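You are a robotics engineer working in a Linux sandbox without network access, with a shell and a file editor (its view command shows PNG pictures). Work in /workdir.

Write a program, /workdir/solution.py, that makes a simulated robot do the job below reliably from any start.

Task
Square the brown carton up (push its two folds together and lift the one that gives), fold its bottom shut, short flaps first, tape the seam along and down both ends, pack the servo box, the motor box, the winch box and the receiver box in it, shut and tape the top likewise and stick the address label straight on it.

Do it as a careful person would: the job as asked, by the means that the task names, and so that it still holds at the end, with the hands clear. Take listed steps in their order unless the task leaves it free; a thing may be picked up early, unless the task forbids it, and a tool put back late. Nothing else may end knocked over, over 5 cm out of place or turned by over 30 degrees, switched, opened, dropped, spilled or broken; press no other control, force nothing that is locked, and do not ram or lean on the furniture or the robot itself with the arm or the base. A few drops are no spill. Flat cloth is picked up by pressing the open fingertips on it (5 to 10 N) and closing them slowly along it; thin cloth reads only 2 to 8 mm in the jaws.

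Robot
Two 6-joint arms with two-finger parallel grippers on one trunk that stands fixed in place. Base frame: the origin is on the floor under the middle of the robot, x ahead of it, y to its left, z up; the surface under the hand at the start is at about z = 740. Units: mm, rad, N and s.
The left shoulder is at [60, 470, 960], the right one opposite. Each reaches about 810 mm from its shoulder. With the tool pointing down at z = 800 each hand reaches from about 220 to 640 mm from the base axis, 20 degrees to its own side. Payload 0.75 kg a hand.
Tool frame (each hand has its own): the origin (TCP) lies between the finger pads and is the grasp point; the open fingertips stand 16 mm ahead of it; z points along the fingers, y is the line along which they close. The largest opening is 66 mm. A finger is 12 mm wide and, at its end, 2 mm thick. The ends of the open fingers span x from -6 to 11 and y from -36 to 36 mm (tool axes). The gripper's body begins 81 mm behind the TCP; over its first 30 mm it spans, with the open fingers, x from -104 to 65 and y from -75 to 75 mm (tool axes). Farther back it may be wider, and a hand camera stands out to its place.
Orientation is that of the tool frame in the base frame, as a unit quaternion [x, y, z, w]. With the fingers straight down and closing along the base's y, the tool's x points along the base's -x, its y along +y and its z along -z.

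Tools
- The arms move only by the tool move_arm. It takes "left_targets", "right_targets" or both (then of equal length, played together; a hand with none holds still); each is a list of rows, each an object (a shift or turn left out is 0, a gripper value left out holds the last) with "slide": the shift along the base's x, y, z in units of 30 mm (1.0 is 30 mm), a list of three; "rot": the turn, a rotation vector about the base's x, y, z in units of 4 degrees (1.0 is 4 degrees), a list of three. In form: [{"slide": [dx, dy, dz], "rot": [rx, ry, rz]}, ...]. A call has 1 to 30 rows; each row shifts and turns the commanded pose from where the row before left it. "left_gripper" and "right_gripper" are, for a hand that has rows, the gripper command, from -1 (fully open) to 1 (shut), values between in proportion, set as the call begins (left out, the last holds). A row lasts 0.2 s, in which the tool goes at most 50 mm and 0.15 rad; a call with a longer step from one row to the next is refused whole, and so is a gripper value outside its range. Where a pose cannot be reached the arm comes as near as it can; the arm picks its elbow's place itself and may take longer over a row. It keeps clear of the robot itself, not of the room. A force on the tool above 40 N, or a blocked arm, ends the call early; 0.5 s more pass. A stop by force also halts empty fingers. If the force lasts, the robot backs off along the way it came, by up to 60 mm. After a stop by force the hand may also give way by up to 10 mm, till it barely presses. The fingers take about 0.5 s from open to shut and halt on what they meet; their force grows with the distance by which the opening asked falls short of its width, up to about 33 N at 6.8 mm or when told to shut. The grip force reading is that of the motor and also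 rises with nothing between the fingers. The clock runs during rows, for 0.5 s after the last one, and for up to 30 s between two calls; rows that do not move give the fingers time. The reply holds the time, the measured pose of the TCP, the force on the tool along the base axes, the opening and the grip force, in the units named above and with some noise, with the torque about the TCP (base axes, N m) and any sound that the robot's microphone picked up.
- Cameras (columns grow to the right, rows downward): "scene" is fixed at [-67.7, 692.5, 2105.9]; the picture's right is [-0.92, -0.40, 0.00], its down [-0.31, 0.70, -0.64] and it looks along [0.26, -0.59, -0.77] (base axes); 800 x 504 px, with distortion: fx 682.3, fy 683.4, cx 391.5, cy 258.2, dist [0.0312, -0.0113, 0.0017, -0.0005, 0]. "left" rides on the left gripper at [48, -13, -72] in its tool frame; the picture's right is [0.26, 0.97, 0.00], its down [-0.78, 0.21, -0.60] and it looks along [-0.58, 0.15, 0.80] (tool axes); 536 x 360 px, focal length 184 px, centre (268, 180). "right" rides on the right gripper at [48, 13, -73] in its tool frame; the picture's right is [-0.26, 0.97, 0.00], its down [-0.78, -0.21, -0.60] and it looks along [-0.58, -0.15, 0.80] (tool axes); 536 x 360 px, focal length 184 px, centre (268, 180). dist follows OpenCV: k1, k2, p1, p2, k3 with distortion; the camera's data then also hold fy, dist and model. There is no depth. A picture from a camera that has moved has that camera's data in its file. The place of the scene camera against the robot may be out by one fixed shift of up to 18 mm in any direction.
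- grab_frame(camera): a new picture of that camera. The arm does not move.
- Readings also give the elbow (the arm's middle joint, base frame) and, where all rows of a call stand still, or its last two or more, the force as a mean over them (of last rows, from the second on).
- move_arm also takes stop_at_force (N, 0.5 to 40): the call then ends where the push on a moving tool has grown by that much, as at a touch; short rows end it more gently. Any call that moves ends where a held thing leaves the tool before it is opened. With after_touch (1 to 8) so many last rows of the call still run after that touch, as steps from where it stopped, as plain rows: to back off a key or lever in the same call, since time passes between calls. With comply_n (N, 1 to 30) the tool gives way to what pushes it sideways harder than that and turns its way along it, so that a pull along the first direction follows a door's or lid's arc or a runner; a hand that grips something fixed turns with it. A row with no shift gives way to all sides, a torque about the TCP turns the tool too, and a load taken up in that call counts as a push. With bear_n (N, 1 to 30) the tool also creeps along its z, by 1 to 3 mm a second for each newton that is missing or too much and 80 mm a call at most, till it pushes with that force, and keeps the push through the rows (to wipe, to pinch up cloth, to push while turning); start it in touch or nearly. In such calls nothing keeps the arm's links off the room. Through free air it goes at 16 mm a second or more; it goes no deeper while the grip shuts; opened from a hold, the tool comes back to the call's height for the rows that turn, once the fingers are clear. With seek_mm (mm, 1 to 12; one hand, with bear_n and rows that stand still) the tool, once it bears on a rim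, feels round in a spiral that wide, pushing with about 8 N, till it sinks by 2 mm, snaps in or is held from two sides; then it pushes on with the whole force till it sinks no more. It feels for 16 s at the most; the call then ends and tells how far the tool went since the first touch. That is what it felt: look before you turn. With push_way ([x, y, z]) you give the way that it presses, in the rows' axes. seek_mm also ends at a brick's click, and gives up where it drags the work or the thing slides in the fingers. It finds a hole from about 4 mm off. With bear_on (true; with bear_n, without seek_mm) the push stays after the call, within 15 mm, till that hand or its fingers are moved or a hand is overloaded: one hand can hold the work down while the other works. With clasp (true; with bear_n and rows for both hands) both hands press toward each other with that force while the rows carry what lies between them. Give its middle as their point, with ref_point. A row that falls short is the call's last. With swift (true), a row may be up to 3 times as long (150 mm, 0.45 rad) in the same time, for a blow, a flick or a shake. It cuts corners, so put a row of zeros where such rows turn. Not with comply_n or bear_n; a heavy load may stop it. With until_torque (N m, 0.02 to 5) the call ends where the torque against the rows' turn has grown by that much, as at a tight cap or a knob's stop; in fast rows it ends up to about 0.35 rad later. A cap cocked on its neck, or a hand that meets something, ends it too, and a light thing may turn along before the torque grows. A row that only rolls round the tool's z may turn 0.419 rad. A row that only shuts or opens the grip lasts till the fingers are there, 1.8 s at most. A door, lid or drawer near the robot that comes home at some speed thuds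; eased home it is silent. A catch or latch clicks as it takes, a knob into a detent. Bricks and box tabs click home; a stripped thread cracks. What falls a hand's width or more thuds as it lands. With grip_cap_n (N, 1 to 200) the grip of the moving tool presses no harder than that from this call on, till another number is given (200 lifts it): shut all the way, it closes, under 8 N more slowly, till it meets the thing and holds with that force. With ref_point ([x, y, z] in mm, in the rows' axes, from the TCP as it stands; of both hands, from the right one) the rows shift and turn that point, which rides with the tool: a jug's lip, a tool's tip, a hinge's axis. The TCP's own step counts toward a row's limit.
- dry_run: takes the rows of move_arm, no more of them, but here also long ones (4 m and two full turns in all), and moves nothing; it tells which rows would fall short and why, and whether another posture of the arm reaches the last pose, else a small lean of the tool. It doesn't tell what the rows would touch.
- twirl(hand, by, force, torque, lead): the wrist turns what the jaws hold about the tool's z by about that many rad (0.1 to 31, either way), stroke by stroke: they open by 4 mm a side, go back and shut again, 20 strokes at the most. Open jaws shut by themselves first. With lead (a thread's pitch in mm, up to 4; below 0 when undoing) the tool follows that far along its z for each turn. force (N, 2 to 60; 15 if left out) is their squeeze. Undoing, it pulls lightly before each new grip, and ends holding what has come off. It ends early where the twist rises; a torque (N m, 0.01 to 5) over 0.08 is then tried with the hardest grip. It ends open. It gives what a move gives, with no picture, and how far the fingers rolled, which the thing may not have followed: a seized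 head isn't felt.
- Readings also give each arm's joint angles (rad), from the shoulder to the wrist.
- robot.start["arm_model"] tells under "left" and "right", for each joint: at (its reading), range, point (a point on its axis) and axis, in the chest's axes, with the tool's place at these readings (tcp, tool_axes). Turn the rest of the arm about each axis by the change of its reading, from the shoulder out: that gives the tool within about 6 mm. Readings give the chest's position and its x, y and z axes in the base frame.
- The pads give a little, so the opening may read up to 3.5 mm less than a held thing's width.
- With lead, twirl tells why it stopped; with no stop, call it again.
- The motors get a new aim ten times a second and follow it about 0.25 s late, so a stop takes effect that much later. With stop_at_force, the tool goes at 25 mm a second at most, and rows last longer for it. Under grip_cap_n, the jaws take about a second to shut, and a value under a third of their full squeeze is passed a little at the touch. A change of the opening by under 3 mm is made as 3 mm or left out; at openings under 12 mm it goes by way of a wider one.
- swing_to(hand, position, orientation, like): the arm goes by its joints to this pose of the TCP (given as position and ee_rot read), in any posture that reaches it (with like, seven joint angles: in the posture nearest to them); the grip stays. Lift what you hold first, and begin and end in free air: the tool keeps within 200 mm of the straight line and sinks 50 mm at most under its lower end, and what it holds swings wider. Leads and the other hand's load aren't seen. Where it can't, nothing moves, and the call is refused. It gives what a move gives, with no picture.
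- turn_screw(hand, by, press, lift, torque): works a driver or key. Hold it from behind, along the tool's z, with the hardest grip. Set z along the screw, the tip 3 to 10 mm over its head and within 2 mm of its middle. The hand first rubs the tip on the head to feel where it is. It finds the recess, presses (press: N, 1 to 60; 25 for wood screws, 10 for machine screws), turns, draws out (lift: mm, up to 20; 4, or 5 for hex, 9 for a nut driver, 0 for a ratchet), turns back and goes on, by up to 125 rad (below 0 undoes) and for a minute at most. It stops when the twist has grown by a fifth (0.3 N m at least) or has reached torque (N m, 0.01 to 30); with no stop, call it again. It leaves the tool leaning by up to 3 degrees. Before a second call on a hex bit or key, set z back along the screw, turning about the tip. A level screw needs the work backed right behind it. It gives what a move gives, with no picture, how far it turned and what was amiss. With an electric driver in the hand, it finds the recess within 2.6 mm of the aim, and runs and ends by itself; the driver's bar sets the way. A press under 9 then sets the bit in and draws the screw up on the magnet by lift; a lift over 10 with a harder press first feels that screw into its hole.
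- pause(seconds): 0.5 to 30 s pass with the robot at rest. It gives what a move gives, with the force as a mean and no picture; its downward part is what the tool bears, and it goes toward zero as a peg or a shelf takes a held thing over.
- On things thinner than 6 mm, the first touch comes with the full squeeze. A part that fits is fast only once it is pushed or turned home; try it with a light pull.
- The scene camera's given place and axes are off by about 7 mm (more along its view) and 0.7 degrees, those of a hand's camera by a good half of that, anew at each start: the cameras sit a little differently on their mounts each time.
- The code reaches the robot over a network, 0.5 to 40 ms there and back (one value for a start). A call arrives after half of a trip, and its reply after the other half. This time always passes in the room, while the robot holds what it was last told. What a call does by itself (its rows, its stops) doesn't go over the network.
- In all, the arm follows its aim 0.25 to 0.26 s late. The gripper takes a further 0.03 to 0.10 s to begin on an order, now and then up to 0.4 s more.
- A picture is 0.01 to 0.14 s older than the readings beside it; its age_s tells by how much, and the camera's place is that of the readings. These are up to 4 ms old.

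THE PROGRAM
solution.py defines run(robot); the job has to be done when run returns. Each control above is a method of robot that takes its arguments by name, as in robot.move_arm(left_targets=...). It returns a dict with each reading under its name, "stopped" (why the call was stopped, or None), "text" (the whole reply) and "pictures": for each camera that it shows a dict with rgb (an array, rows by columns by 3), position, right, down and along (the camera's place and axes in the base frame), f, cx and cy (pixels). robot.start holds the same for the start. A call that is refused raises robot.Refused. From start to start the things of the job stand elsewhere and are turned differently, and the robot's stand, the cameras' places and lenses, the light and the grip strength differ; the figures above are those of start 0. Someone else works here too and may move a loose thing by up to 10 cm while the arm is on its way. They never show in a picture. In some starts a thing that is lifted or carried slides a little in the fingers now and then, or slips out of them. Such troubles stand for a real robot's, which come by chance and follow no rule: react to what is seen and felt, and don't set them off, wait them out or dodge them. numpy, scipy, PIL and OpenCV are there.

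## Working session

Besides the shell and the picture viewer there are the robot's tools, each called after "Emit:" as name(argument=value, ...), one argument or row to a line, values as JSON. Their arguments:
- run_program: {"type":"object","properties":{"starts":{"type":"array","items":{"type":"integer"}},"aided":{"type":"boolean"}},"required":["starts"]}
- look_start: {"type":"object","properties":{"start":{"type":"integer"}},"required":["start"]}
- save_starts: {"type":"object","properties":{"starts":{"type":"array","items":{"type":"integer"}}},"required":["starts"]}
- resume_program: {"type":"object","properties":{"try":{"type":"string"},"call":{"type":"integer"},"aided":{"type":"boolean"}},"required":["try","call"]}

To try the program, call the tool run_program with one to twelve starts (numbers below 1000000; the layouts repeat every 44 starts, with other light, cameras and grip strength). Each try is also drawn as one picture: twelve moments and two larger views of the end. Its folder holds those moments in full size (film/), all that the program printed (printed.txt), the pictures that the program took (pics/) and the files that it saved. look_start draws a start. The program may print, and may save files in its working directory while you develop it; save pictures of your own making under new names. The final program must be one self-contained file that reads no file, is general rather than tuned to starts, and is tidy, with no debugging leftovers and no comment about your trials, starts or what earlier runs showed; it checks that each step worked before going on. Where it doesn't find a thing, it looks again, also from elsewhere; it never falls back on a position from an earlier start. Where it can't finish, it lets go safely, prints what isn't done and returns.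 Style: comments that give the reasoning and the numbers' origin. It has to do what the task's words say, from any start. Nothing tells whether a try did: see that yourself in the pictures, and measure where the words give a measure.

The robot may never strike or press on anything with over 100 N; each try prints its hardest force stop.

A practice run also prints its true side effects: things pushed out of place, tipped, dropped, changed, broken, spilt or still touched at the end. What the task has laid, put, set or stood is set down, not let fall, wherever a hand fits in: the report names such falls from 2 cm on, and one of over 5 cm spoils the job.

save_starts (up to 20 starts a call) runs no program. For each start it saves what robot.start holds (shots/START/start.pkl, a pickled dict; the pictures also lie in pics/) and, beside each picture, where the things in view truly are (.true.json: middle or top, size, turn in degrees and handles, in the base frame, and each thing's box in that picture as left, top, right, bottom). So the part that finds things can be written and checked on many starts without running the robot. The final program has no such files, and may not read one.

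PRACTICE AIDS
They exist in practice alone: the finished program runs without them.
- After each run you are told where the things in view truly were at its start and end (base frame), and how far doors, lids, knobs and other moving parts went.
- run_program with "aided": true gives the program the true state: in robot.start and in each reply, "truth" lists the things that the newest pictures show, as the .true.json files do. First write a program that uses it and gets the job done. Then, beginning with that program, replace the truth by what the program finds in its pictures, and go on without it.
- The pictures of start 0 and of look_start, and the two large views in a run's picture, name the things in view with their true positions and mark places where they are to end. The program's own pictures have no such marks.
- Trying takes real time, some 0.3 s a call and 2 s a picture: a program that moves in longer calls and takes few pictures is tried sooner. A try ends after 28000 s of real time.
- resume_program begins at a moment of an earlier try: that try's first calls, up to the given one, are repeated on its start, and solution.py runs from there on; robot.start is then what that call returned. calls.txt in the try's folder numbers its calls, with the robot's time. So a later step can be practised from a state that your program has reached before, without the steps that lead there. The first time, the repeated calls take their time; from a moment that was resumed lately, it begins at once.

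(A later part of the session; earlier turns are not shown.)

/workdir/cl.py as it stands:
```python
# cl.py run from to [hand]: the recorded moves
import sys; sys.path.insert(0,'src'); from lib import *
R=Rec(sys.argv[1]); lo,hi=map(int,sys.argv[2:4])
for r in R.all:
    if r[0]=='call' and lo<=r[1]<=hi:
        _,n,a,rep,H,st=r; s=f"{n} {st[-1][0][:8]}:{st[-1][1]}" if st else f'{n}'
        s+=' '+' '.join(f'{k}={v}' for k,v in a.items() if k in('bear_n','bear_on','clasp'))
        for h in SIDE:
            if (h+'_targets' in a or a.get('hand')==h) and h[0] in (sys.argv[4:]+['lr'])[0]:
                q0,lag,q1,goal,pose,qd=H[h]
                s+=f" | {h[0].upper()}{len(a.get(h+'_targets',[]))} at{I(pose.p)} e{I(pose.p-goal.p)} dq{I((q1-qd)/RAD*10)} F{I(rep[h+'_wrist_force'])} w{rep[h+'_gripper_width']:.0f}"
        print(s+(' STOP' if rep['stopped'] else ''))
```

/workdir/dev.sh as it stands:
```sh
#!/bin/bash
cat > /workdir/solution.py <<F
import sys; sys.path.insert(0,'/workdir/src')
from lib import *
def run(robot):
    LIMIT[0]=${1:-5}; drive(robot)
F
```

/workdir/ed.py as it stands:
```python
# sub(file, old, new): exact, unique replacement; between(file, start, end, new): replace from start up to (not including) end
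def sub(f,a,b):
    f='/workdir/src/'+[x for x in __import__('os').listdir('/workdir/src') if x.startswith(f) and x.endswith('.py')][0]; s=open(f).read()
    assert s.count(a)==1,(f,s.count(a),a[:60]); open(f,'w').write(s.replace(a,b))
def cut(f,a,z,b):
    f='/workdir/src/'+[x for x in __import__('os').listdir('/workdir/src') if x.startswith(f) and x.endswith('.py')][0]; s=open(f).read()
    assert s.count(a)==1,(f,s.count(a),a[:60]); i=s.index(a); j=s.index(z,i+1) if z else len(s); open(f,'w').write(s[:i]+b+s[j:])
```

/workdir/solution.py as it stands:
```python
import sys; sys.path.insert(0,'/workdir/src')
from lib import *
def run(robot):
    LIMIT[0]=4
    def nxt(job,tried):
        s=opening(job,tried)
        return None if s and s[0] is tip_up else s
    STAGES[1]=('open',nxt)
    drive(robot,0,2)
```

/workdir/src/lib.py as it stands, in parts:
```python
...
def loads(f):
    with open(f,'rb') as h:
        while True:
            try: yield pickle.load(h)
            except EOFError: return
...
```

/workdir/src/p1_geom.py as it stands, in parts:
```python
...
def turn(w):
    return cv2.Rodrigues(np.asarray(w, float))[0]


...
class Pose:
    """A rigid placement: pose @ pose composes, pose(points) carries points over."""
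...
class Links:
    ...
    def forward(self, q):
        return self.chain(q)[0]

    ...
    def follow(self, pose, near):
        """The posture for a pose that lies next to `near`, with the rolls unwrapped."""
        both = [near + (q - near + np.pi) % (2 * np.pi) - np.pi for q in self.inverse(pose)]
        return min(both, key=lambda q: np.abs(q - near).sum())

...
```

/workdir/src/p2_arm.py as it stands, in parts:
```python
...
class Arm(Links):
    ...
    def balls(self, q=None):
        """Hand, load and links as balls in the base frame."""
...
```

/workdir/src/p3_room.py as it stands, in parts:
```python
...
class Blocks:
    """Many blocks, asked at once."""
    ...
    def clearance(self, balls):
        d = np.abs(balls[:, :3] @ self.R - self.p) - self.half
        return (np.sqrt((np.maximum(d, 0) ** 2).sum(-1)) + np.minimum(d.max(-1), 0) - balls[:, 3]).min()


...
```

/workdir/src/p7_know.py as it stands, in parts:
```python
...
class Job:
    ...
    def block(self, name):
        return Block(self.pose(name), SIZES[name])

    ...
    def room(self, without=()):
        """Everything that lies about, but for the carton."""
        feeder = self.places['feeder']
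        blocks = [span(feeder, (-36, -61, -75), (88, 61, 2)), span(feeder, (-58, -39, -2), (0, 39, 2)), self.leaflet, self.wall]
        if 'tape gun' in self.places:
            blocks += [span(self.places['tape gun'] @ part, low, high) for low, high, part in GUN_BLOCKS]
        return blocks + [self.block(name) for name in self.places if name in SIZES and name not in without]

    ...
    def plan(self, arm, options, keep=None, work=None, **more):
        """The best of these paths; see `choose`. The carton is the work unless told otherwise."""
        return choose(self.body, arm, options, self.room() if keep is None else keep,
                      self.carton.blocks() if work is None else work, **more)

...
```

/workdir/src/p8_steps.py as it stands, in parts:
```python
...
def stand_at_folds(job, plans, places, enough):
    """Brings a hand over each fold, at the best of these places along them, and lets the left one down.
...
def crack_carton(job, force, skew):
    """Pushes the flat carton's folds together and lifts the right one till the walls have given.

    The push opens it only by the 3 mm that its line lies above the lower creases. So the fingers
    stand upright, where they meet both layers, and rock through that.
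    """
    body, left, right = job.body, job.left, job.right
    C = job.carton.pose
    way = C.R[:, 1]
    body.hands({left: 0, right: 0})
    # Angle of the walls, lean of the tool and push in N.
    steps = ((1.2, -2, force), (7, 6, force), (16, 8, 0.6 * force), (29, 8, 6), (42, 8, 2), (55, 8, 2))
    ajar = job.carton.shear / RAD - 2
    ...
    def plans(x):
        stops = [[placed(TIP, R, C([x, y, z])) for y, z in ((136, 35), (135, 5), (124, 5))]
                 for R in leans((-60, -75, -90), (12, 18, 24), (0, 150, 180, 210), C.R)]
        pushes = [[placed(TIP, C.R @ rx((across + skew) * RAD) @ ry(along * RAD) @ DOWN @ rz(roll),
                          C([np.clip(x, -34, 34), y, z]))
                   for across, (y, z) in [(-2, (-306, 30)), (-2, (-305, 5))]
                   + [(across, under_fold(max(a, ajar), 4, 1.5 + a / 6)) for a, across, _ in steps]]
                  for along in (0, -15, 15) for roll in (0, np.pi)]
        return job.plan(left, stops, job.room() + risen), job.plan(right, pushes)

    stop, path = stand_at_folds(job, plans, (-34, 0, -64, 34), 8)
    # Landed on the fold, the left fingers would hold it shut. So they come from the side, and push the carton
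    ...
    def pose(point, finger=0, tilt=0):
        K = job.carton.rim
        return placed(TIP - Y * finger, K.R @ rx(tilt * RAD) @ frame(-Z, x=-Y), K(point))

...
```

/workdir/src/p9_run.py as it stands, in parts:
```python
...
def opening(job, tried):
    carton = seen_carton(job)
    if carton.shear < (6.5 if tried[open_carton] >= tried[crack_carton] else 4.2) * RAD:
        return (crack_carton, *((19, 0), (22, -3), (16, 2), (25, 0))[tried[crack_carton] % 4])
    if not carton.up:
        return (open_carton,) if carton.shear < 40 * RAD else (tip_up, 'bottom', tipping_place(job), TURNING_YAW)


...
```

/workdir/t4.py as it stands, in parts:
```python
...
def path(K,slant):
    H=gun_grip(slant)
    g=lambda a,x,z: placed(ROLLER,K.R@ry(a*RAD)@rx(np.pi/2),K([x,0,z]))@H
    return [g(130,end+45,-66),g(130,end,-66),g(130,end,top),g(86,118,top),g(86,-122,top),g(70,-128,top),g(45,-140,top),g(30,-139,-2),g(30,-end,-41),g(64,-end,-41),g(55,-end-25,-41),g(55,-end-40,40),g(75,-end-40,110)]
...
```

```bash
cd /workdir; cat > t18.py <<'E'
# true places of a thing over a run's shots
import sys; sys.path.insert(0,'src'); from lib import *
run=sys.argv[1]; R=Rec(run)
for name in sys.argv[2:]:
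    last=None; s=name
    for n,r in R.shots.items():
        t=next((t for k,t in r[5].items() if k.startswith(name)),None)
        if t and (last is None or np.linalg.norm(np.subtract(t['centre'],last))>2.5): s+=f" {seen if last else ''}-{n}{I(t['centre'])}"; last=t['centre']
        if t: seen=n
    print(run,s)
E
for r in 102/0 097/0 096/0 102/17 100/17 102/16; do python t18.py $r receiver motor| cut -c1-200; done; python cl.py 102/0 40 69 l | cut -c1-150
```

```text
102/0 receiver -3[385,-58,761] 40-50[342,-65,761] 60-67[342,-61,761]
102/0 motor -3[291,-54,769] 60-67[288,-47,769]
097/0 receiver -3[385,-58,761] 40-48[400,-31,761] 85-94[400,-25,761] 106-122[408,-22,761]
097/0 motor -3[291,-54,769] 85-94[291,-49,769] 696-703[281,2,826] 704-712[281,-4,769]
096/0 receiver -3[385,-58,761] 72-86[380,-45,761]
096/0 motor -3[291,-54,769] 51-60[289,-45,769] 72-86[289,-42,769]
102/17 receiver -3[478,7,761]
102/17 motor -3[384,11,769] 78-96[373,32,769]
100/17 receiver -3[478,7,761] 727-738[373,-2,817] 739-746[375,-3,761] 755-762[416,-357,1006] 767-775[382,-353,799] 785-793[388,-174,799] 809-816[380,-168,799] 822-828[381,-179,799] 837-851[390,-172,79
100/17 motor -3[384,11,769] 114-130[383,21,769] 612-620[373,-2,823] 621-628[373,-3,769] 636-643[412,-358,974] 648-657[380,-353,767] 785-793[386,-173,767] 809-816[379,-167,767] 822-828[379,-178,767]
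102/16 receiver -3[372,144,761] 99-118[372,152,761]
102/16 motor -3[278,150,769]
41 crack_ca:69  | L3 at[302,602,1056] e[0,0,1] dq[0,-2,0,1,0,0] F[1,0,-1] w0
42 stand_at:54  | L30 at[442,-25,864] e[2,0,4] dq[0,0,-7,-4,6,-1] F[-10,14,1] w0
43 stand_at:54  | L6 at[323,-131,794] e[-1,-4,4] dq[2,-2,-2,0,-8,0] F[-6,17,3] w0
44 stand_at:54  | L1 at[323,-127,790] e[-1,0,-1] dq[0,0,1,1,-2,-3] F[0,-3,2] w0
45 stand_at:54 
46 stand_at:54 
47 stand_at:54 
48 stand_at:54 
49 stand_at:54 
53 stand_at:55  | L3 at[329,-130,765] e[2,-2,4] dq[-1,-2,-3,1,0,-4] F[-7,17,5] w0
54 stand_at:55  | L1 at[328,-129,761] e[1,-1,0] dq[0,-1,2,0,-5,-2] F[2,-3,3] w0
55 stand_at:56 bear_n=4 | L8 at[328,-130,756] e[1,-1,-5] dq[0,9,-9,0,-1,-2] F[-5,10,9] w0
56 crack_ca:89 bear_n=3 | L5 at[328,-137,756] e[1,4,0] dq[-2,-3,4,-2,7,-1] F[-6,23,8] w0
57 crack_ca:91 bear_n=4 | L8 at[328,-139,757] e[1,2,0] dq[-1,-2,2,-1,2,2] F[-5,17,7] w0
61 crack_ca:95 
62 crack_ca:96 bear_n=4
63 crack_ca:99  | L21 at[327,-138,756] e[11,7,-1] dq[-10,0,0,-5,6,-1] F[2,7,12] w0
64 crack_ca:101 
65 crack_ca:102 
66 crack_ca:103  | L8 at[303,-88,821] e[-1,9,-22] dq[-2,13,13,-2,-2,4] F[6,-16,-5] w0
```

```bash
cd /workdir; cat > t19.py <<'E'
# clearance of the commanded rows to a block
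import sys; sys.path.insert(0,'src'); from lib import *
run,a,b,name=sys.argv[1:5]; a,b=int(a),int(b); R=Rec(run)
job=pickle.loads([r for r in R.all if r[0]=='ck' and r[1]<=a][-1][3]); B=Blocks([job.block(name)])
for r in R.all:
    if r[0]=='call' and a<=r[1]<=b:
        for arm in job.body.arms:
            rows=r[2].get(arm.hand+'_targets')
            if not rows: continue
            q0,lag=r[4][arm.hand][:2]; P=arm.told.forward(q0+lag-arm.sag(q0)); q=q0; out=[]; arm.width=r[3][arm.hand+'_gripper_width']
            for row in rows:
                P=Pose(P.p+30*np.array(row['slide']),turn(np.array(row.get('rot',(0,0,0)))*4*RAD)@P.R); q=arm.told.follow(P,q); t=q+arm.sag(q)+arm.offset
                out.append((B.clearance(arm.balls(t)),np.linalg.norm(arm.forward(t).p-job.pose(name).p),t[4]))
            k=int(np.argmin([o[0] for o in out])); print(r[1],arm.hand,len(rows),'min clear %.0f tcp %.0f row %d'%(out[k][0],min(o[1] for o in out),k),'q5',np.round([out[0][2],out[-1][2]],1),r[3].get('heard',''))
E
python t19.py 102/0 41 50 'receiver box'; echo; python t19.py 097/0 41 48 'receiver box'; echo;  python t19.py 100/0 41 48 'receiver box' | grep left; python t19.py 096/0 41 48 'receiver box' | grep left;  python t19.py 100/0 65 72 'receiver box' | grep left
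```

```text
41 left 3 min clear 603 tcp 725 row 0 q5 [1.2 1.2] 
41 right 3 min clear 511 tcp 558 row 0 q5 [1.2 1.2] 
42 left 30 min clear 67 tcp 109 row 29 q5 [1.2 0.9] 
43 left 6 min clear 19 tcp 60 row 2 q5 [0.9 0.8] 
44 left 1 min clear 34 tcp 89 row 0 q5 [0.8 0.8] 
45 right 10 min clear 419 tcp 522 row 8 q5 [1.1 0.8] 
46 right 1 min clear 422 tcp 524 row 0 q5 [0.8 0.8] 
47 right 1 min clear 422 tcp 523 row 0 q5 [0.8 0.8] 
48 right 1 min clear 420 tcp 524 row 0 q5 [0.8 0.8] 
49 right 1 min clear 420 tcp 523 row 0 q5 [0.8 0.8] 

41 left 3 min clear 603 tcp 724 row 0 q5 [1.2 1.2] 
41 right 3 min clear 507 tcp 554 row 0 q5 [1.2 1.2] 
42 left 30 min clear 69 tcp 110 row 29 q5 [1.2 0.9] 
43 left 6 min clear 20 tcp 62 row 2 q5 [0.9 0.9] 
44 left 1 min clear 37 tcp 95 row 0 q5 [0.9 0.9] 
45 left 1 min clear 43 tcp 98 row 0 q5 [0.9 0.9] 
46 right 10 min clear 417 tcp 521 row 8 q5 [1.1 0.8] 
47 right 1 min clear 420 tcp 522 row 0 q5 [0.8 0.8] 

41 left 3 min clear 603 tcp 725 row 0 q5 [1.2 1.2] 
42 left 30 min clear 68 tcp 110 row 29 q5 [1.2 0.9] 
43 left 6 min clear 18 tcp 59 row 2 q5 [0.9 0.8] 
44 left 1 min clear 33 tcp 88 row 0 q5 [0.8 0.8] 
45 left 1 min clear 38 tcp 92 row 0 q5 [0.8 0.8] 
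46 left 1 min clear 43 tcp 97 row 0 q5 [0.8 0.8] 
47 left 1 min clear 39 tcp 93 row 0 q5 [0.8 0.8] 
48 left 1 min clear 43 tcp 96 row 0 q5 [0.8 0.8] 
42 left 3 min clear 602 tcp 724 row 0 q5 [1.2 1.2] 
43 left 30 min clear 70 tcp 110 row 29 q5 [1.2 0.9] 
44 left 6 min clear 20 tcp 62 row 2 q5 [0.9 0.9] 
45 left 1 min clear 54 tcp 106 row 0 q5 [0.9 0.9] 
46 left 1 min clear 53 tcp 105 row 0 q5 [0.9 0.9] 
65 left 4 min clear 34 tcp 88 row 2 q5 [0.8 0.8] 
66 left 1 min clear 34 tcp 88 row 0 q5 [0.8 0.8] 
67 left 1 min clear 38 tcp 92 row 0 q5 [0.8 0.8] 
```

```bash
cd /workdir; python - <<'E'
from ed import *
sub('p8','''                  for along in (0, -15, 15) for roll in (0, np.pi)]
        return job.plan(left, stops, job.room() + risen), job.plan(right, pushes)

    stop, path = stand_at_folds(job, plans, (-34, 0, -64, 34), 8)''','''                  for along in (-15, 15) for roll in (0, np.pi)]
        return job.plan(left, stops, job.room() + risen), job.plan(right, pushes)

    stop, path = stand_at_folds(job, plans, (-34, 0, -64, 34), 8)''')
sub('p8','''stand upright, where they meet both layers, and rock through that.''','''stand upright, where they meet both layers, and rock through that. The right ones lean along
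    the fold, so that one corner of them leads.''')
sub('p9','((19, 0), (22, -3), (16, 2), (25, 0))','((21, 0), (23, -3), (18, 2), (26, 0))')
E
./dev.sh 6
```

```text
(no output)
```

Emit:
run_program(
  starts=[2,6,16,19],
  aided=true,
)

```text
start 2: the program ran to its end; ended at 1428 s after 981 calls; force stops 3, the hardest at 49 N; side effects: none; picture: runs/103_start2/film.png
truly, at the start (base frame, mm): brown carton middle [435.0, -172.0, 742.0], turned -88.0 degrees; servo box middle [339.0, 159.0, 765.0], turned -85.0 degrees; brown carton inside top [390.0, -173.0, 828.0], turned -88.0 degrees; motor box middle [348.0, 59.0, 769.0], turned -85.0 degrees; winch box middle [432.0, 167.0, 767.0], turned -85.0 degrees; receiver box middle [441.0, 67.0, 761.0], turned -85.0 degrees; address label middle [576.0, 95.0, 815.0], turned -86.0 degrees; goods board middle [390.0, 113.0, 744.0], turned -85.0 degrees; brown carton front bottom flap middle [341.0, -175.0, 742.0], turned to 0.0 degrees (shut 90.0, open 0.0); brown carton left bottom flap middle [344.0, -139.0, 749.0], turned to 0.0 degrees (shut 90.0, open 0.0); brown carton back bottom flap middle [346.0, -344.0, 752.0], turned to 0.0 degrees (shut 90.0, open 0.0); brown carton left wall middle [434.0, -137.0, 749.0], turned to 2.0 degrees (shut 90.0, open 0.0); brown carton back wall middle [440.0, -342.0, 752.0], turned to 178.0 degrees (shut 90.0, open 0.0); brown carton left top flap middle [524.0, -134.0, 749.0], turned to 0.0 degrees (shut 90.0, open 0.0); brown carton front top flap middle [528.0, -169.0, 742.0], turned to 0.0 degrees (shut 90.0, open 0.0); brown carton back top flap middle [533.0, -339.0, 752.0], turned to 0.0 degrees (shut 90.0, open 0.0)
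truly, at the end (base frame, mm): brown carton middle [358.0, -223.0, 792.0], turned 145.0 degrees; address label middle [433.0, -116.0, 845.0], turned -125.0 degrees; red tape gun middle [454.0, -539.0, 769.0], turned 17.0 degrees; brown carton front top flap middle [382.0, -188.0, 843.0], turned to 90.1 degrees (shut 90.0, open 0.0); brown carton left top flap middle [472.0, -198.0, 839.0], turned to 89.9 degrees (shut 90.0, open 0.0); brown carton left wall middle [507.0, -222.0, 792.0], turned to 89.7 degrees (shut 90.0, open 0.0)
truly, parts that move: brown carton front bottom flap turns from 90 (shut) to 0 (open) degrees: 0 at the start, -1.4 to 90.3 on the way, 90 at the end; brown carton left bottom flap turns from 90 (shut) to 0 (open) degrees: 0 at the start, -31.4 to 94.7 on the way, 89.7 at the end; brown carton back bottom flap turns from 90 (shut) to 0 (open) degrees: 0 at the start, -15 to 90.3 on the way, 90 at the end; brown carton left wall turns from 90 (shut) to 0 (open) degrees: 2 at the start, 2 to 135 on the way, 89.7 at the end; brown carton back wall turns from 90 (shut) to 0 (open) degrees: 178 at the start, 45 to 178 on the way, 90.3 at the end; brown carton left top flap turns from 90 (shut) to 0 (open) degrees: 0 at the start, 0 to 103.7 on the way, 89.9 at the end; brown carton front top flap turns from 90 (shut) to 0 (open) degrees: 0 at the start, -17.3 to 90.3 on the way, 90.1 at the end; brown carton back top flap turns from 90 (shut) to 0 (open) degrees: 0 at the start, -0.9 to 90.3 on the way, 90.1 at the end
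DONE

start 6: the program ran to its end; ended at 1531 s after 1007 calls; force stops 4, the hardest at 40 N; side effects: post label is still touched; picture: runs/103_start6/film.png
truly, at the start (base frame, mm): brown carton middle [437.0, -89.0, 742.0], turned -86.0 degrees; servo box middle [384.0, 267.0, 765.0], turned -94.0 degrees; brown carton inside top [393.0, -93.0, 828.0], turned -86.0 degrees; motor box middle [376.0, 168.0, 769.0], turned -94.0 degrees; winch box middle [477.0, 260.0, 767.0], turned -94.0 degrees; receiver box middle [470.0, 160.0, 761.0], turned -94.0 degrees; address label middle [619.0, 182.0, 815.0], turned -90.0 degrees; brown carton left bottom flap middle [345.0, -61.0, 749.0], turned to 0.0 degrees (shut 90.0, open 0.0); brown carton front bottom flap middle [344.0, -96.0, 742.0], turned to 0.0 degrees (shut 90.0, open 0.0); goods board middle [427.0, 214.0, 744.0], turned -94.0 degrees; brown carton left wall middle [435.0, -54.0, 749.0], turned to 2.0 degrees (shut 90.0, open 0.0); brown carton back bottom flap middle [355.0, -265.0, 752.0], turned to 0.0 degrees (shut 90.0, open 0.0); brown carton left top flap middle [524.0, -48.0, 749.0], turned to 0.0 degrees (shut 90.0, open 0.0); brown carton back wall middle [449.0, -259.0, 752.0], turned to 178.0 degrees (shut 90.0, open 0.0); brown carton front top flap middle [531.0, -83.0, 742.0], turned to 0.0 degrees (shut 90.0, open 0.0); brown carton back top flap middle [542.0, -253.0, 752.0], turned to 0.0 degrees (shut 90.0, open 0.0)
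truly, at the end (base frame, mm): brown carton middle [477.0, -67.0, 792.0], turned -37.0 degrees; address label middle [327.0, 610.0, 1002.0], turned -152.0 degrees; brown carton back wall middle [375.0, -208.0, 792.0], turned to 91.9 degrees (shut 90.0, open 0.0); brown carton back top flap middle [402.0, -174.0, 843.0], turned to 90.1 degrees (shut 90.0, open 0.0); brown carton right top flap middle [488.0, -187.0, 839.0], turned to 90.0 degrees (shut 90.0, open 0.0); red tape gun middle [625.0, -446.0, 769.0], turned 9.0 degrees
truly, parts that move: brown carton left bottom flap turns from 90 (shut) to 0 (open) degrees: 0 at the start, -30.9 to 98.5 on the way, 89.7 at the end; brown carton front bottom flap turns from 90 (shut) to 0 (open) degrees: 0 at the start, -2.5 to 90.3 on the way, 90 at the end; brown carton left wall turns from 90 (shut) to 0 (open) degrees: 2 at the start, 2 to 114.2 on the way, 88.1 at the end; brown carton back bottom flap turns from 90 (shut) to 0 (open) degrees: 0 at the start, -15.9 to 90.3 on the way, 90 at the end; brown carton left top flap turns from 90 (shut) to 0 (open) degrees: 0 at the start, 0 to 91.6 on the way, 90 at the end; brown carton back wall turns from 90 (shut) to 0 (open) degrees: 178 at the start, 45 to 178 on the way, 91.9 at the end; brown carton front top flap turns from 90 (shut) to 0 (open) degrees: 0 at the start, -14.6 to 90.3 on the way, 90.3 at the end; brown carton back top flap turns from 90 (shut) to 0 (open) degrees: 0 at the start, -1.2 to 90.3 on the way, 90.1 at the end
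FAILED Abort('too many troubles')

start 16: the program ran to its end; ended at 1065 s after 722 calls; force stops 0; side effects: none; picture: runs/103_start16/film.png
truly, at the start (base frame, mm): brown carton middle [395.0, -48.0, 742.0], turned -90.0 degrees; servo box middle [285.0, 250.0, 765.0], turned -94.0 degrees; brown carton inside top [350.0, -48.0, 828.0], turned -90.0 degrees; motor box middle [278.0, 150.0, 769.0], turned -94.0 degrees; winch box middle [379.0, 244.0, 767.0], turned -94.0 degrees; receiver box middle [372.0, 144.0, 761.0], turned -94.0 degrees; address label middle [519.0, 182.0, 815.0], turned -90.0 degrees; goods board middle [329.0, 197.0, 744.0], turned -94.0 degrees; brown carton left bottom flap middle [305.0, -13.0, 749.0], turned to 0.0 degrees (shut 90.0, open 0.0); brown carton front bottom flap middle [301.0, -48.0, 742.0], turned to 0.0 degrees (shut 90.0, open 0.0); label feeder middle [545.0, 182.0, 777.0], turned -90.0 degrees; brown carton back bottom flap middle [301.0, -218.0, 752.0], turned to 0.0 degrees (shut 90.0, open 0.0); brown carton left wall middle [395.0, -13.0, 749.0], turned to 2.0 degrees (shut 90.0, open 0.0); brown carton back wall middle [395.0, -218.0, 752.0], turned to 178.0 degrees (shut 90.0, open 0.0); brown carton left top flap middle [485.0, -13.0, 749.0], turned to 0.0 degrees (shut 90.0, open 0.0); brown carton front top flap middle [489.0, -48.0, 742.0], turned to 0.0 degrees (shut 90.0, open 0.0)
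truly, at the end (base frame, mm): brown carton middle [396.0, -66.0, 792.0], turned -35.0 degrees; servo box middle [394.0, -167.0, 763.0], turned -35.0 degrees; winch box middle [392.0, -170.0, 797.0], turned -35.0 degrees; address label middle [519.0, 182.0, 815.0], turned -90.0 degrees; red tape gun middle [420.0, -406.0, 769.0], turned 15.0 degrees; brown carton back top flap middle [299.0, -212.0, 886.0], turned to -1.1 degrees (shut 90.0, open 0.0); brown carton right top flap middle [416.0, -188.0, 860.0], turned to 60.7 degrees (shut 90.0, open 0.0); brown carton back wall middle [299.0, -211.0, 792.0], turned to 91.7 degrees (shut 90.0, open 0.0); brown carton right wall middle [447.0, -209.0, 792.0], turned to 88.3 degrees (shut 90.0, open 0.0)
truly, parts that move: brown carton left bottom flap turns from 90 (shut) to 0 (open) degrees: 0 at the start, -30.5 to 93.6 on the way, 89.7 at the end; brown carton front bottom flap turns from 90 (shut) to 0 (open) degrees: 0 at the start, -2.2 to 90.3 on the way, 90 at the end; brown carton back bottom flap turns from 90 (shut) to 0 (open) degrees: 0 at the start, -17.4 to 90.3 on the way, 90 at the end; brown carton left wall turns from 90 (shut) to 0 (open) degrees: 2 at the start, 2 to 113.5 on the way, 88.3 at the end; brown carton back wall turns from 90 (shut) to 0 (open) degrees: 178 at the start, 45 to 178 on the way, 91.7 at the end; brown carton left top flap turns from 90 (shut) to 0 (open) degrees: 0 at the start, 0 to 92.3 on the way, 54.3 at the end; brown carton front top flap turns from 90 (shut) to 0 (open) degrees: 0 at the start, -17.6 to 1.5 on the way, -3.3 at the end; brown carton back top flap turns from 90 (shut) to 0 (open) degrees: 0 at the start, -1.2 to 2.4 on the way, -1.1 at the end
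FAILED Abort('too many troubles')

start 19: the program ran to its end; ended at 1222 s after 868 calls; force stops 0; side effects: none; picture: runs/103_start19/film.png
truly, at the start (base frame, mm): brown carton middle [448.0, -236.0, 742.0], turned -89.0 degrees; servo box middle [400.0, 116.0, 765.0], turned -95.0 degrees; brown carton inside top [403.0, -237.0, 828.0], turned -89.0 degrees; motor box middle [390.0, 17.0, 769.0], turned -95.0 degrees; winch box middle [493.0, 107.0, 767.0], turned -95.0 degrees; receiver box middle [484.0, 8.0, 761.0], turned -95.0 degrees; address label middle [619.0, 32.0, 815.0], turned -90.0 degrees; brown carton back wall middle [452.0, -405.0, 752.0], turned to 178.0 degrees (shut 90.0, open 0.0); brown carton back top flap middle [546.0, -403.0, 752.0], turned to 0.0 degrees (shut 90.0, open 0.0); brown carton back bottom flap middle [358.0, -408.0, 752.0], turned to 0.0 degrees (shut 90.0, open 0.0); brown carton front top flap middle [542.0, -233.0, 742.0], turned to 0.0 degrees (shut 90.0, open 0.0); brown carton left wall middle [447.0, -200.0, 749.0], turned to 2.0 degrees (shut 90.0, open 0.0); brown carton front bottom flap middle [354.0, -238.0, 742.0], turned to 0.0 degrees (shut 90.0, open 0.0); red tape gun middle [529.0, -590.0, 769.0], turned 10.0 degrees; brown carton left top flap middle [537.0, -198.0, 749.0], turned to 0.0 degrees (shut 90.0, open 0.0); brown carton left bottom flap middle [357.0, -203.0, 749.0], turned to 0.0 degrees (shut 90.0, open 0.0)
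truly, at the end (base frame, mm): brown carton middle [494.0, -115.0, 792.0], turned -36.0 degrees; address label middle [468.0, -152.0, 845.0], turned -127.0 degrees; red tape gun middle [535.0, -590.0, 769.0], turned 10.0 degrees; brown carton back top flap middle [417.0, -220.0, 843.0], turned to 89.9 degrees (shut 90.0, open 0.0); brown carton back wall middle [391.0, -255.0, 792.0], turned to 90.0 degrees (shut 90.0, open 0.0); brown carton right top flap middle [506.0, -232.0, 839.0], turned to 89.9 degrees (shut 90.0, open 0.0); brown carton right wall middle [540.0, -257.0, 792.0], turned to 90.0 degrees (shut 90.0, open 0.0); brown carton left top flap middle [379.0, -138.0, 839.0], turned to 89.9 degrees (shut 90.0, open 0.0); brown carton front top flap middle [468.0, -150.0, 843.0], turned to 90.2 degrees (shut 90.0, open 0.0)
truly, parts that move: brown carton back wall turns from 90 (shut) to 0 (open) degrees: 178 at the start, 45 to 178 on the way, 90 at the end; brown carton back top flap turns from 90 (shut) to 0 (open) degrees: 0 at the start, 0 to 90.3 on the way, 89.9 at the end; brown carton back bottom flap turns from 90 (shut) to 0 (open) degrees: 0 at the start, -15.3 to 90.3 on the way, 90 at the end; brown carton front top flap turns from 90 (shut) to 0 (open) degrees: 0 at the start, -15.8 to 90.3 on the way, 90.2 at the end; brown carton left wall turns from 90 (shut) to 0 (open) degrees: 2 at the start, 2 to 117.6 on the way, 90 at the end; brown carton front bottom flap turns from 90 (shut) to 0 (open) degrees: 0 at the start, -1.5 to 90.3 on the way, 90 at the end; brown carton left top flap turns from 90 (shut) to 0 (open) degrees: 0 at the start, 0 to 92.8 on the way, 89.9 at the end; brown carton left bottom flap turns from 90 (shut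) to 0 (open) degrees: 0 at the start, -42.2 to 95.9 on the way, 89.7 at the end
DONE
```

```bash
cd /workdir; cat lg.py | head -30; for s in 2 6; do python lg.py 103/$s 30 | cut -c1-170; done
```

```text
# lg.py run [from [to]] [-a]: the log without the uneventful lines
import sys,re,glob
a=[x for x in sys.argv[1:] if x!='-a']; every='-a' in sys.argv
lo,hi=(list(map(int,a[1:]))+[0,10**6][len(a)-1:])[:2]
for f in sorted(glob.glob('/workdir/runs/'+(a[0].replace('/','_start') if '/' in a[0] else a[0]+'_*')+'/log.txt')):
    out=[]; n=0; last=None; print('#####',f.split('/')[-2])
    for l in open(f):
        l=l.rstrip(); m=re.match(r'[ =>!]*(\d+)',l); n=int(m[1]) if m else n
        if not lo<=n<=hi or not l: continue
        if l.startswith('gauge'):
            e=[abs(int(v)) for x in re.findall(r'err\[(.*?)\]',l) for v in x.split(',')]; out.append(l[:16]+' maxerr %d'%max(e or [0])); continue
        if re.match(r' +\d+ (track|hunt)',l):
            e=re.search(r'err\[(.*?)\] y(\S+)(?: W(\S+))?(.*)',l)
            big=e and (max(abs(int(v)) for v in e[1].split(','))>4 or abs(float(e[2]))>2 or abs(float(e[3] or 0))>3 or 'TILT' in e[4] or re.search(r'[fb][tb]=',e[4]))
            key=(l.split()[2],re.sub(r'\d+s$','',l.split('|')[-1]))
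            if not every and (not(big or '!' in l or ' hunt ' in l) or key==last): continue
            last=key; l=' '+re.sub(r' +',' ',l.replace('track ','').replace('carton ','').replace('-0 ','0 ').replace('TILT','T')).strip()
        elif re.match(r'\d+ t\d+ ',l):
            l=re.sub(r' t\d+ ',' ',l).strip()
            if out and re.match(r'\d+ [a-z_]+',out[-1]) and len(out[-1])<150: out[-1]+='; '+l; continue
        elif l.startswith('=='): l=' '.join(l.split()[:4])
        elif 'heard' in l:
            l=l.strip().replace('heard: ','').replace(', ','').replace('rip','r')
            if out and out[-1].startswith('>>') and 'stopped' not in out[-1]: out[-1]+=' '+l[2:]; continue
        elif 'stopped' in l: l=re.sub(r'; the comm.*?( L\[|$)',r'\1',l.strip())
        out.append(l[:170])
    print('\n'.join(out))
##### 103_start2
== 38 stage 1
40 crack_carton 21 0; 67 open_carton
 96 hunt receiver slr 74/96%/1.9 [394,93,761] y5 | err[-1,-1,0] y0 0s
96 tip_up bottom [392,-176]
== 112 stage 2
115 shift_carton [392,-160]; 129 square_up [392,-160]; 129 draw_square [392,-160]; 151 crease_short; 168 fold_shorts; 182 fold_first_long; 200 fold_second_long
216 hold_seam; 230 take_gun
     right room 0 (34, 13, -161) slack 203 q5 -0.6
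246 run_tape
>>257 rr 261 r 263 r 264 r 265 r 278 r 279 r 280 r 285 r 286 r 287 snap
298 put_gun_back
 300 gun sr 118/83%/2.9 [262,-68,1180] y-33 held[55,-15,-5][-1,4,4] | err[1,-3,3] y-5
     right room 0 (72, 59, -87) slack 228 q5 -1.5
     right room 0 (73, 59, -84) slack 224 q5 -1.5
319 check_tape
 322 l 116/71%/1.8! b[397,-162,876] y53 W89 fb90 lb90 bb90 rb90 | err[-1,0,-1] y0 W0
== 334 stage 3
337 slide_shut [427,-158]; 352 lay_down [442,-158]; 386 tip_up top [392,-306]
 402 slr 230/95%/2.0 t[385,-306,794] y-96 W89 ft-5 rt10 | err[-10,-8,-2] y3 W0 T[1. 0.1 0.1]
== 402 stage 4
 403 servo s 26/58%/4.4! [335,159,765] y5 | err[1,-1,0] y-0
 403 hunt servo s 15/87%/4.0! [335,159,765] y5 | err[1,-1,0] y0 1s
 403 servo s 26/58%/4.4! [335,159,765] y5 | err[1,-1,0] y-0
 406 hunt servo sr 28/82%/3.2 [340,167,756] y3 | err[6,7,-9] y-2 2s
 406 servo sr 28/86%/3.4 [340,167,756] y4 | err[6,7,-9] y-1
406 pack_box servo box
 411 servo sl 66/79%/2.3 [336,164,756] y5 | err[1,3,-9] y-0
>>417 stopped in row 1 (left hand): the force on the tool passed its limit at 49 N (the readings are  L[0,0,0] R[0,2,-2]
  !!417 pack_box: Trouble('the servo box is not in the jaws') line [856, 834]
Once more, as the servo box is not in the jaws.
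 422 servo s 15/80%/4.6! [336,165,756] y4 | err[5,6,-9] y-0
 424 servo sr 29/86%/3.2 [336,166,756] y3 | err[5,6,-9] y-1
424 pack_box servo box
 430 servo sl 67/81%/2.3 [334,162,756] y4 | err[2,3,-9] y-0
>>434 stopped in row 1 (left hand): the force on the tool passed its limit at 46 N (the readings are  L[-3,4,5] R[-1,1,-2]
 450 servo sl 32/62%/3.9! [329,-51,753] y-1 | err[2,1,-3] y0
 450 hunt servo sl 31/71%/2.8! [328,-53,756] y-1 | err[0,-1,0] y0 2s
 450 servo sl 31/71%/3.5! [328,-53,756] y-2 | err[1,-1,0] y-1
 452 servo slr 55/69%/2.7! [328,-52,756] y-1 | err[0,0,0] y-0
 452 hunt servo slr 55/69%/2.3! [328,-52,756] y-1 | err[0,0,0] y0 2s
455 pack_box servo box
     right room 3 (-6, 24, 0) slack 240 q5 0.9
== 485 stage 5
487 pack_box motor box
 507 motor sl 50/84%/4.0! [327,-50,811] y0 held[-3,0,9] | err[0,-1,0] y-0
 517 hunt receiver sl 52/87%/2.5 [387,103,761] y-3 | err[1,0,0] y-2 0s
517 pack_box motor box
     right room 3 (174, 32, 0) slack 126 q5 1.8
== 548 stage 6
 550 winch sl 35/74%/3.4! [435,166,767] y5 | err[0,1,0] y1
 550 hunt winch sl 36/75%/3.6! [436,167,767] y0 | err[0,2,0] y-4 2s
550 pack_box winch box; 579 pack_box winch box
     right room 2 (-6, 24, 0) slack 222 q5 1.0
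== 608 stage 7
610 pack_box receiver box; 632 pack_box receiver box
     right room 2 (174, 32, 0) slack 111 q5 1.9
== 661 stage 8
664 shift_carton [392,-160]; 680 fold_shorts; 700 fold_first_long
 714 slr 244/70%/1.6! t[382,-161,794] y-132 W89 lt88 bt64 rt77 | err[0,-2,2] y-1 W0 rt=88
 714 hunt slr 227/68%/1.0! t[382,-161,794] y-131 W89 lt88 bt65 rt77 | err[0,-1,2] y-1 W0 rt=88 0s
717 fold_second_long
 731 slr 319/81%/1.3 t[389,-153,794] y-129 W89 ft28 lt88 bt36 rt79 | err[-1,0,2] y0 W0 ft=90 rt=90
Once more, as a flap has not stayed down.
 738 s 147/99%/3.0 t[390,-154,794] y-129 W89 ft49 lt88 bt90 rt80 | err[-1,-2,2] y0 W0 bt=38 rt=87
738 fold_first_long
     left room -5 (-49, 90, 90) slack 174 q5 1.2
  !!739 fold_first_long: Trouble('the left hand has no room for its next step') line [368]
Once more, as the left hand has no room for its next step.
742 fold_first_long; 754 fold_second_long
>>760 stopped in row 9 (right hand): the force on the tool passed its limit at 40 N (the readings are L[0,2,2] R[-2,-2,5]
!!760 fold_second_long: Trouble('the right hand was stopped') line [392]
Once more, as the right hand was stopped.
767 fold_first_long; 780 fold_second_long; 795 hold_seam; 809 take_gun
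     right room 0 (35, 13, -161) slack 202 q5 -0.6
825 run_tape
     right room 3 (50, 95, 40) slack 122 q5 -1.2
>>836 r 837 rsnaprr 842 r 843 r 844 r 845 r 852 rr 853 r 858 r 859 rsnapr 860 snap
871 put_gun_back
 873 gun sr 146/88%/2.9 [269,-56,1096] y-39 held[56,-16,-4][-1,7,3] | err[2,-1,2] y-10
     right room 0 (75, 59, -84) slack 219 q5 -1.5
     right room 0 (73, 59, -84) slack 224 q5 -1.5
893 check_tape
== 908 stage 9
913 take_label
 927 hunt feeder slr 117/9%/4.2! [571,94,815] y4 | err[108,5,-51] y-2 0s
927 stick_label
 936 loose rs 179/97%/1.9 [408,-103,948] y-35 held[-1,0,4] | err[-34,23,37] y-0
951 press_on
 970 hunt feeder slr 222/10%/3.6! [571,94,815] y4 | err[143,209,-30] y39 0s
The label lies 2 mm from the middle of its flap and 0 degrees from straight.
DONE 27 min cpu 118
##### 103_start6
== 38 stage 1
40 crack_carton 21 0; 67 open_carton; 101 tip_up bottom [425,-140]
 115 slr 405/94%/1.8 b[420,-146,876] y10 W78 bb-4 | err[-10,4,-3] y-5 W1 T[-1. -0.1 0.1]
== 115 stage 2
 118 slr 425/95%/1.8 b[420,-148,876] y10 W78 bb-4 | err[-11,3,-3] y-5 W1 T[-1. -0.1 0.1]
118 shift_carton [425,-140]; 133 square_up [425,-140]; 133 draw_square [425,-140]; 151 crease_short; 167 fold_shorts; 182 fold_first_long; 197 fold_second_long
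>>204 stopped in row 9 (right hand): the force on the tool passed its limit at 40 N (the readings are L[-1,4,0] R[-1,-1,3]
!!204 fold_second_long: Trouble('the right hand was stopped') line [393]
Once more, as the right hand was stopped.
 211 s 112/50%/3.3! b[418,-136,876] y51 W89 fb-4 lb84 bb64 rb85 | err[15,-45,-1] y-20 W-1 fb=24 bb=31
 211 hunt s 152/95%/1.3 b[404,-91,876] y71 W89 fb21 lb84 bb64 rb85 | err[0,0,-1] y0 W-1 bb=31 1s
211 slide_shut [425,-140]; 225 fold_first_long; 238 fold_second_long
>>246 stopped in row 6 (right hand): the force on the tool passed its limit at 40 N (the readings are L[-1,3,1] R[-3,-2,1]
!!246 fold_second_long: Trouble('the right hand was stopped') line [393]
Once more, as the right hand was stopped.
 252 s 141/68%/3.2! b[398,-110,876] y72 W90 fb25 lb82 bb-27 rb55 | err[0,-1,-1] y0 W1 bb=31 rb=86
 252 hunt s 143/66%/1.8! b[397,-110,876] y73 W89 fb25 lb83 bb-28 rb55 | err[-1,-1,-1] y0 W0 bb=31 rb=86 2s
252 slide_shut [425,-140]; 268 fold_first_long; 282 fold_second_long
>>289 stopped in row 6 (right hand): the force on the tool passed its limit at 40 N (the readings are L[0,4,0] R[-2,-1,-1]
!!289 fold_second_long: Trouble('the right hand was stopped') line [393]
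Once more, as the right hand was stopped.
295 slide_shut [425,-140]; 313 fold_first_long; 327 fold_second_long
>>334 stopped in row 6 (right hand): the force on the tool passed its limit at 40 N (the readings are L[-2,10,1] R[-1,-1,2]
!!334 fold_second_long: Trouble('the right hand was stopped') line [393]
Once more, as the right hand was stopped.
 340 s 138/74%/3.2! b[395,-114,876] y69 W92 fb88 lb84 bb29 rb60 | err[-1,-3,-1] y-1 W2 fb=27 rb=85
 340 hunt s 136/85%/1.5 b[396,-112,876] y71 W90 fb88 lb84 bb29 rb60 | err[-1,-1,-1] y0 W0 fb=27 rb=85 2s
340 fold_first_long; 353 fold_second_long; 367 hold_seam; 380 take_gun
     right room 0 (16, 20, -168) slack 86 q5 -0.6
 398 gun sr 256/52%/3.4! [626,-454,949] y-25 held[46,-19,-12][0,12,0] | err[-8,-33,25] y-15
398 run_tape
>>407 rr 411 r 412 r 413 r 414 r 423 rr 424 r 432 rr 433 r 434 snap
445 put_gun_back
     right room 0 (80, 59, -85) slack 89 q5 -1.5
     right room 0 (86, 60, -77) slack 70 q5 -1.6
467 check_tape
== 482 stage 3
485 slide_shut [470,-115]; 498 lay_down [485,-115]; 534 tip_up top [430,-229]
 550 slr 224/98%/1.7 t[427,-230,794] y85 W88 rt8 | err[-12,-12,-2] y-2 W0 T[ 1. -0.1 -0.1]
== 550 stage 4
552 pack_box servo box
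 579 servo sl 47/87%/2.9 [373,22,762] y1 | err[-2,4,6] y1
579 pack_box servo box
== 610 stage 5
 613 motor slr 76/74%/2.0! [379,169,769] y-4 | err[-3,-1,0] y0
 613 hunt motor slr 76/74%/1.8! [379,169,769] y-4 | err[-3,-1,0] y0 2s
 616 motor slrr 98/67%/1.9! [379,170,769] y-4 | err[-3,-1,0] y0
 616 hunt motor slrr 98/67%/1.7! [379,170,769] y-4 | err[-3,-1,0] y0 3s
 618 motor slrrl 127/75%/1.6! [379,170,769] y-4 | err[-3,-1,0] y0
 618 hunt motor slrrl 127/75%/1.4! [379,169,769] y-4 | err[-3,-1,0] y0 4s
620 pack_box motor box; 643 pack_box motor box
     right room 5 (175, 24, 0) slack 74 q5 1.8
== 673 stage 6
 674 winch s 18/100%/4.8! [481,264,767] y-4 | err[-2,1,0] y0
678 pack_box winch box; 700 pack_box winch box
     right room 4 (90, 24, 0) slack 110 q5 0.7
     right room 5 (-5, 24, 0) slack 150 q5 1.1
== 728 stage 7
730 pack_box receiver box
 755 receiver sl 47/81%/3.3 [374,-6,759] y0 | err[-1,-1,7] y1
755 pack_box receiver box
 764 hunt receiver slr 72/100%/1.9 [374,-5,752] y1 | err[-1,-1,0] y2 1s
     right room 5 (175, 8, 180) slack 87 q5 1.7
 790 receiver slr 27/100%/3.1 [382,-222,804] y84 | err[1,1,5] y1
== 790 stage 8
793 shift_carton [425,-140]; 807 fold_shorts
 824 slr 180/71%/1.7! t[427,-139,794] y50 W88 lt79 rt85 | err[0,2,2] y1 W-0
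826 fold_first_long
 843 slr 282/66%/1.8! t[423,-141,794] y51 W88 ft65 lt91 rt103 | err[0,-2,2] y0 W0 rt=87
 843 hunt slr 301/62%/1.4! t[423,-140,794] y51 W87 ft64 lt91 rt103 | err[0,-2,2] y0 W0 rt=87 0s
 846 slrr 435/74%/1.4! t[423,-141,794] y51 W88 ft64 lt91 rt103 | err[-2,-1,2] y1 W0 rt=87
 846 hunt slrr 416/74%/1.1! t[423,-141,794] y51 W88 ft65 lt91 rt103 | err[-2,-1,2] y1 W0 rt=87 1s
848 fold_second_long; 862 hold_seam; 878 take_gun
     right room 0 (19, 20, -168) slack 73 q5 -0.6
893 run_tape
>>900 r 906 rsnaprr 911 r 912 r 913 r 914 r 923 rr 924 r 929 r 930 r 931 snaprsnap
943 put_gun_back
     right room 0 (73, 58, -89) slack 112 q5 -1.3
     right room 0 (60, 58, -90) slack 147 q5 -1.1
968 check_tape
== 983 stage 9
987 take_label; 998 stick_label
  !!998 stick_label: Trouble('the left arm has no posture for its next step') line [909, 907]
Once more, as the left arm has no posture for its next step.
 1007 hunt feeder s 97/10%/5.0! [622,187,815] y0 | err[289,-426,-187] y62 0s
1007 stick_label
  !!1007 stick_label: Trouble('the left arm has no posture for its next step') line [909, 907]
Once more, as the left arm has no posture for its next step.
FAILED Abort('too many troubles') 28 min cpu 148
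```

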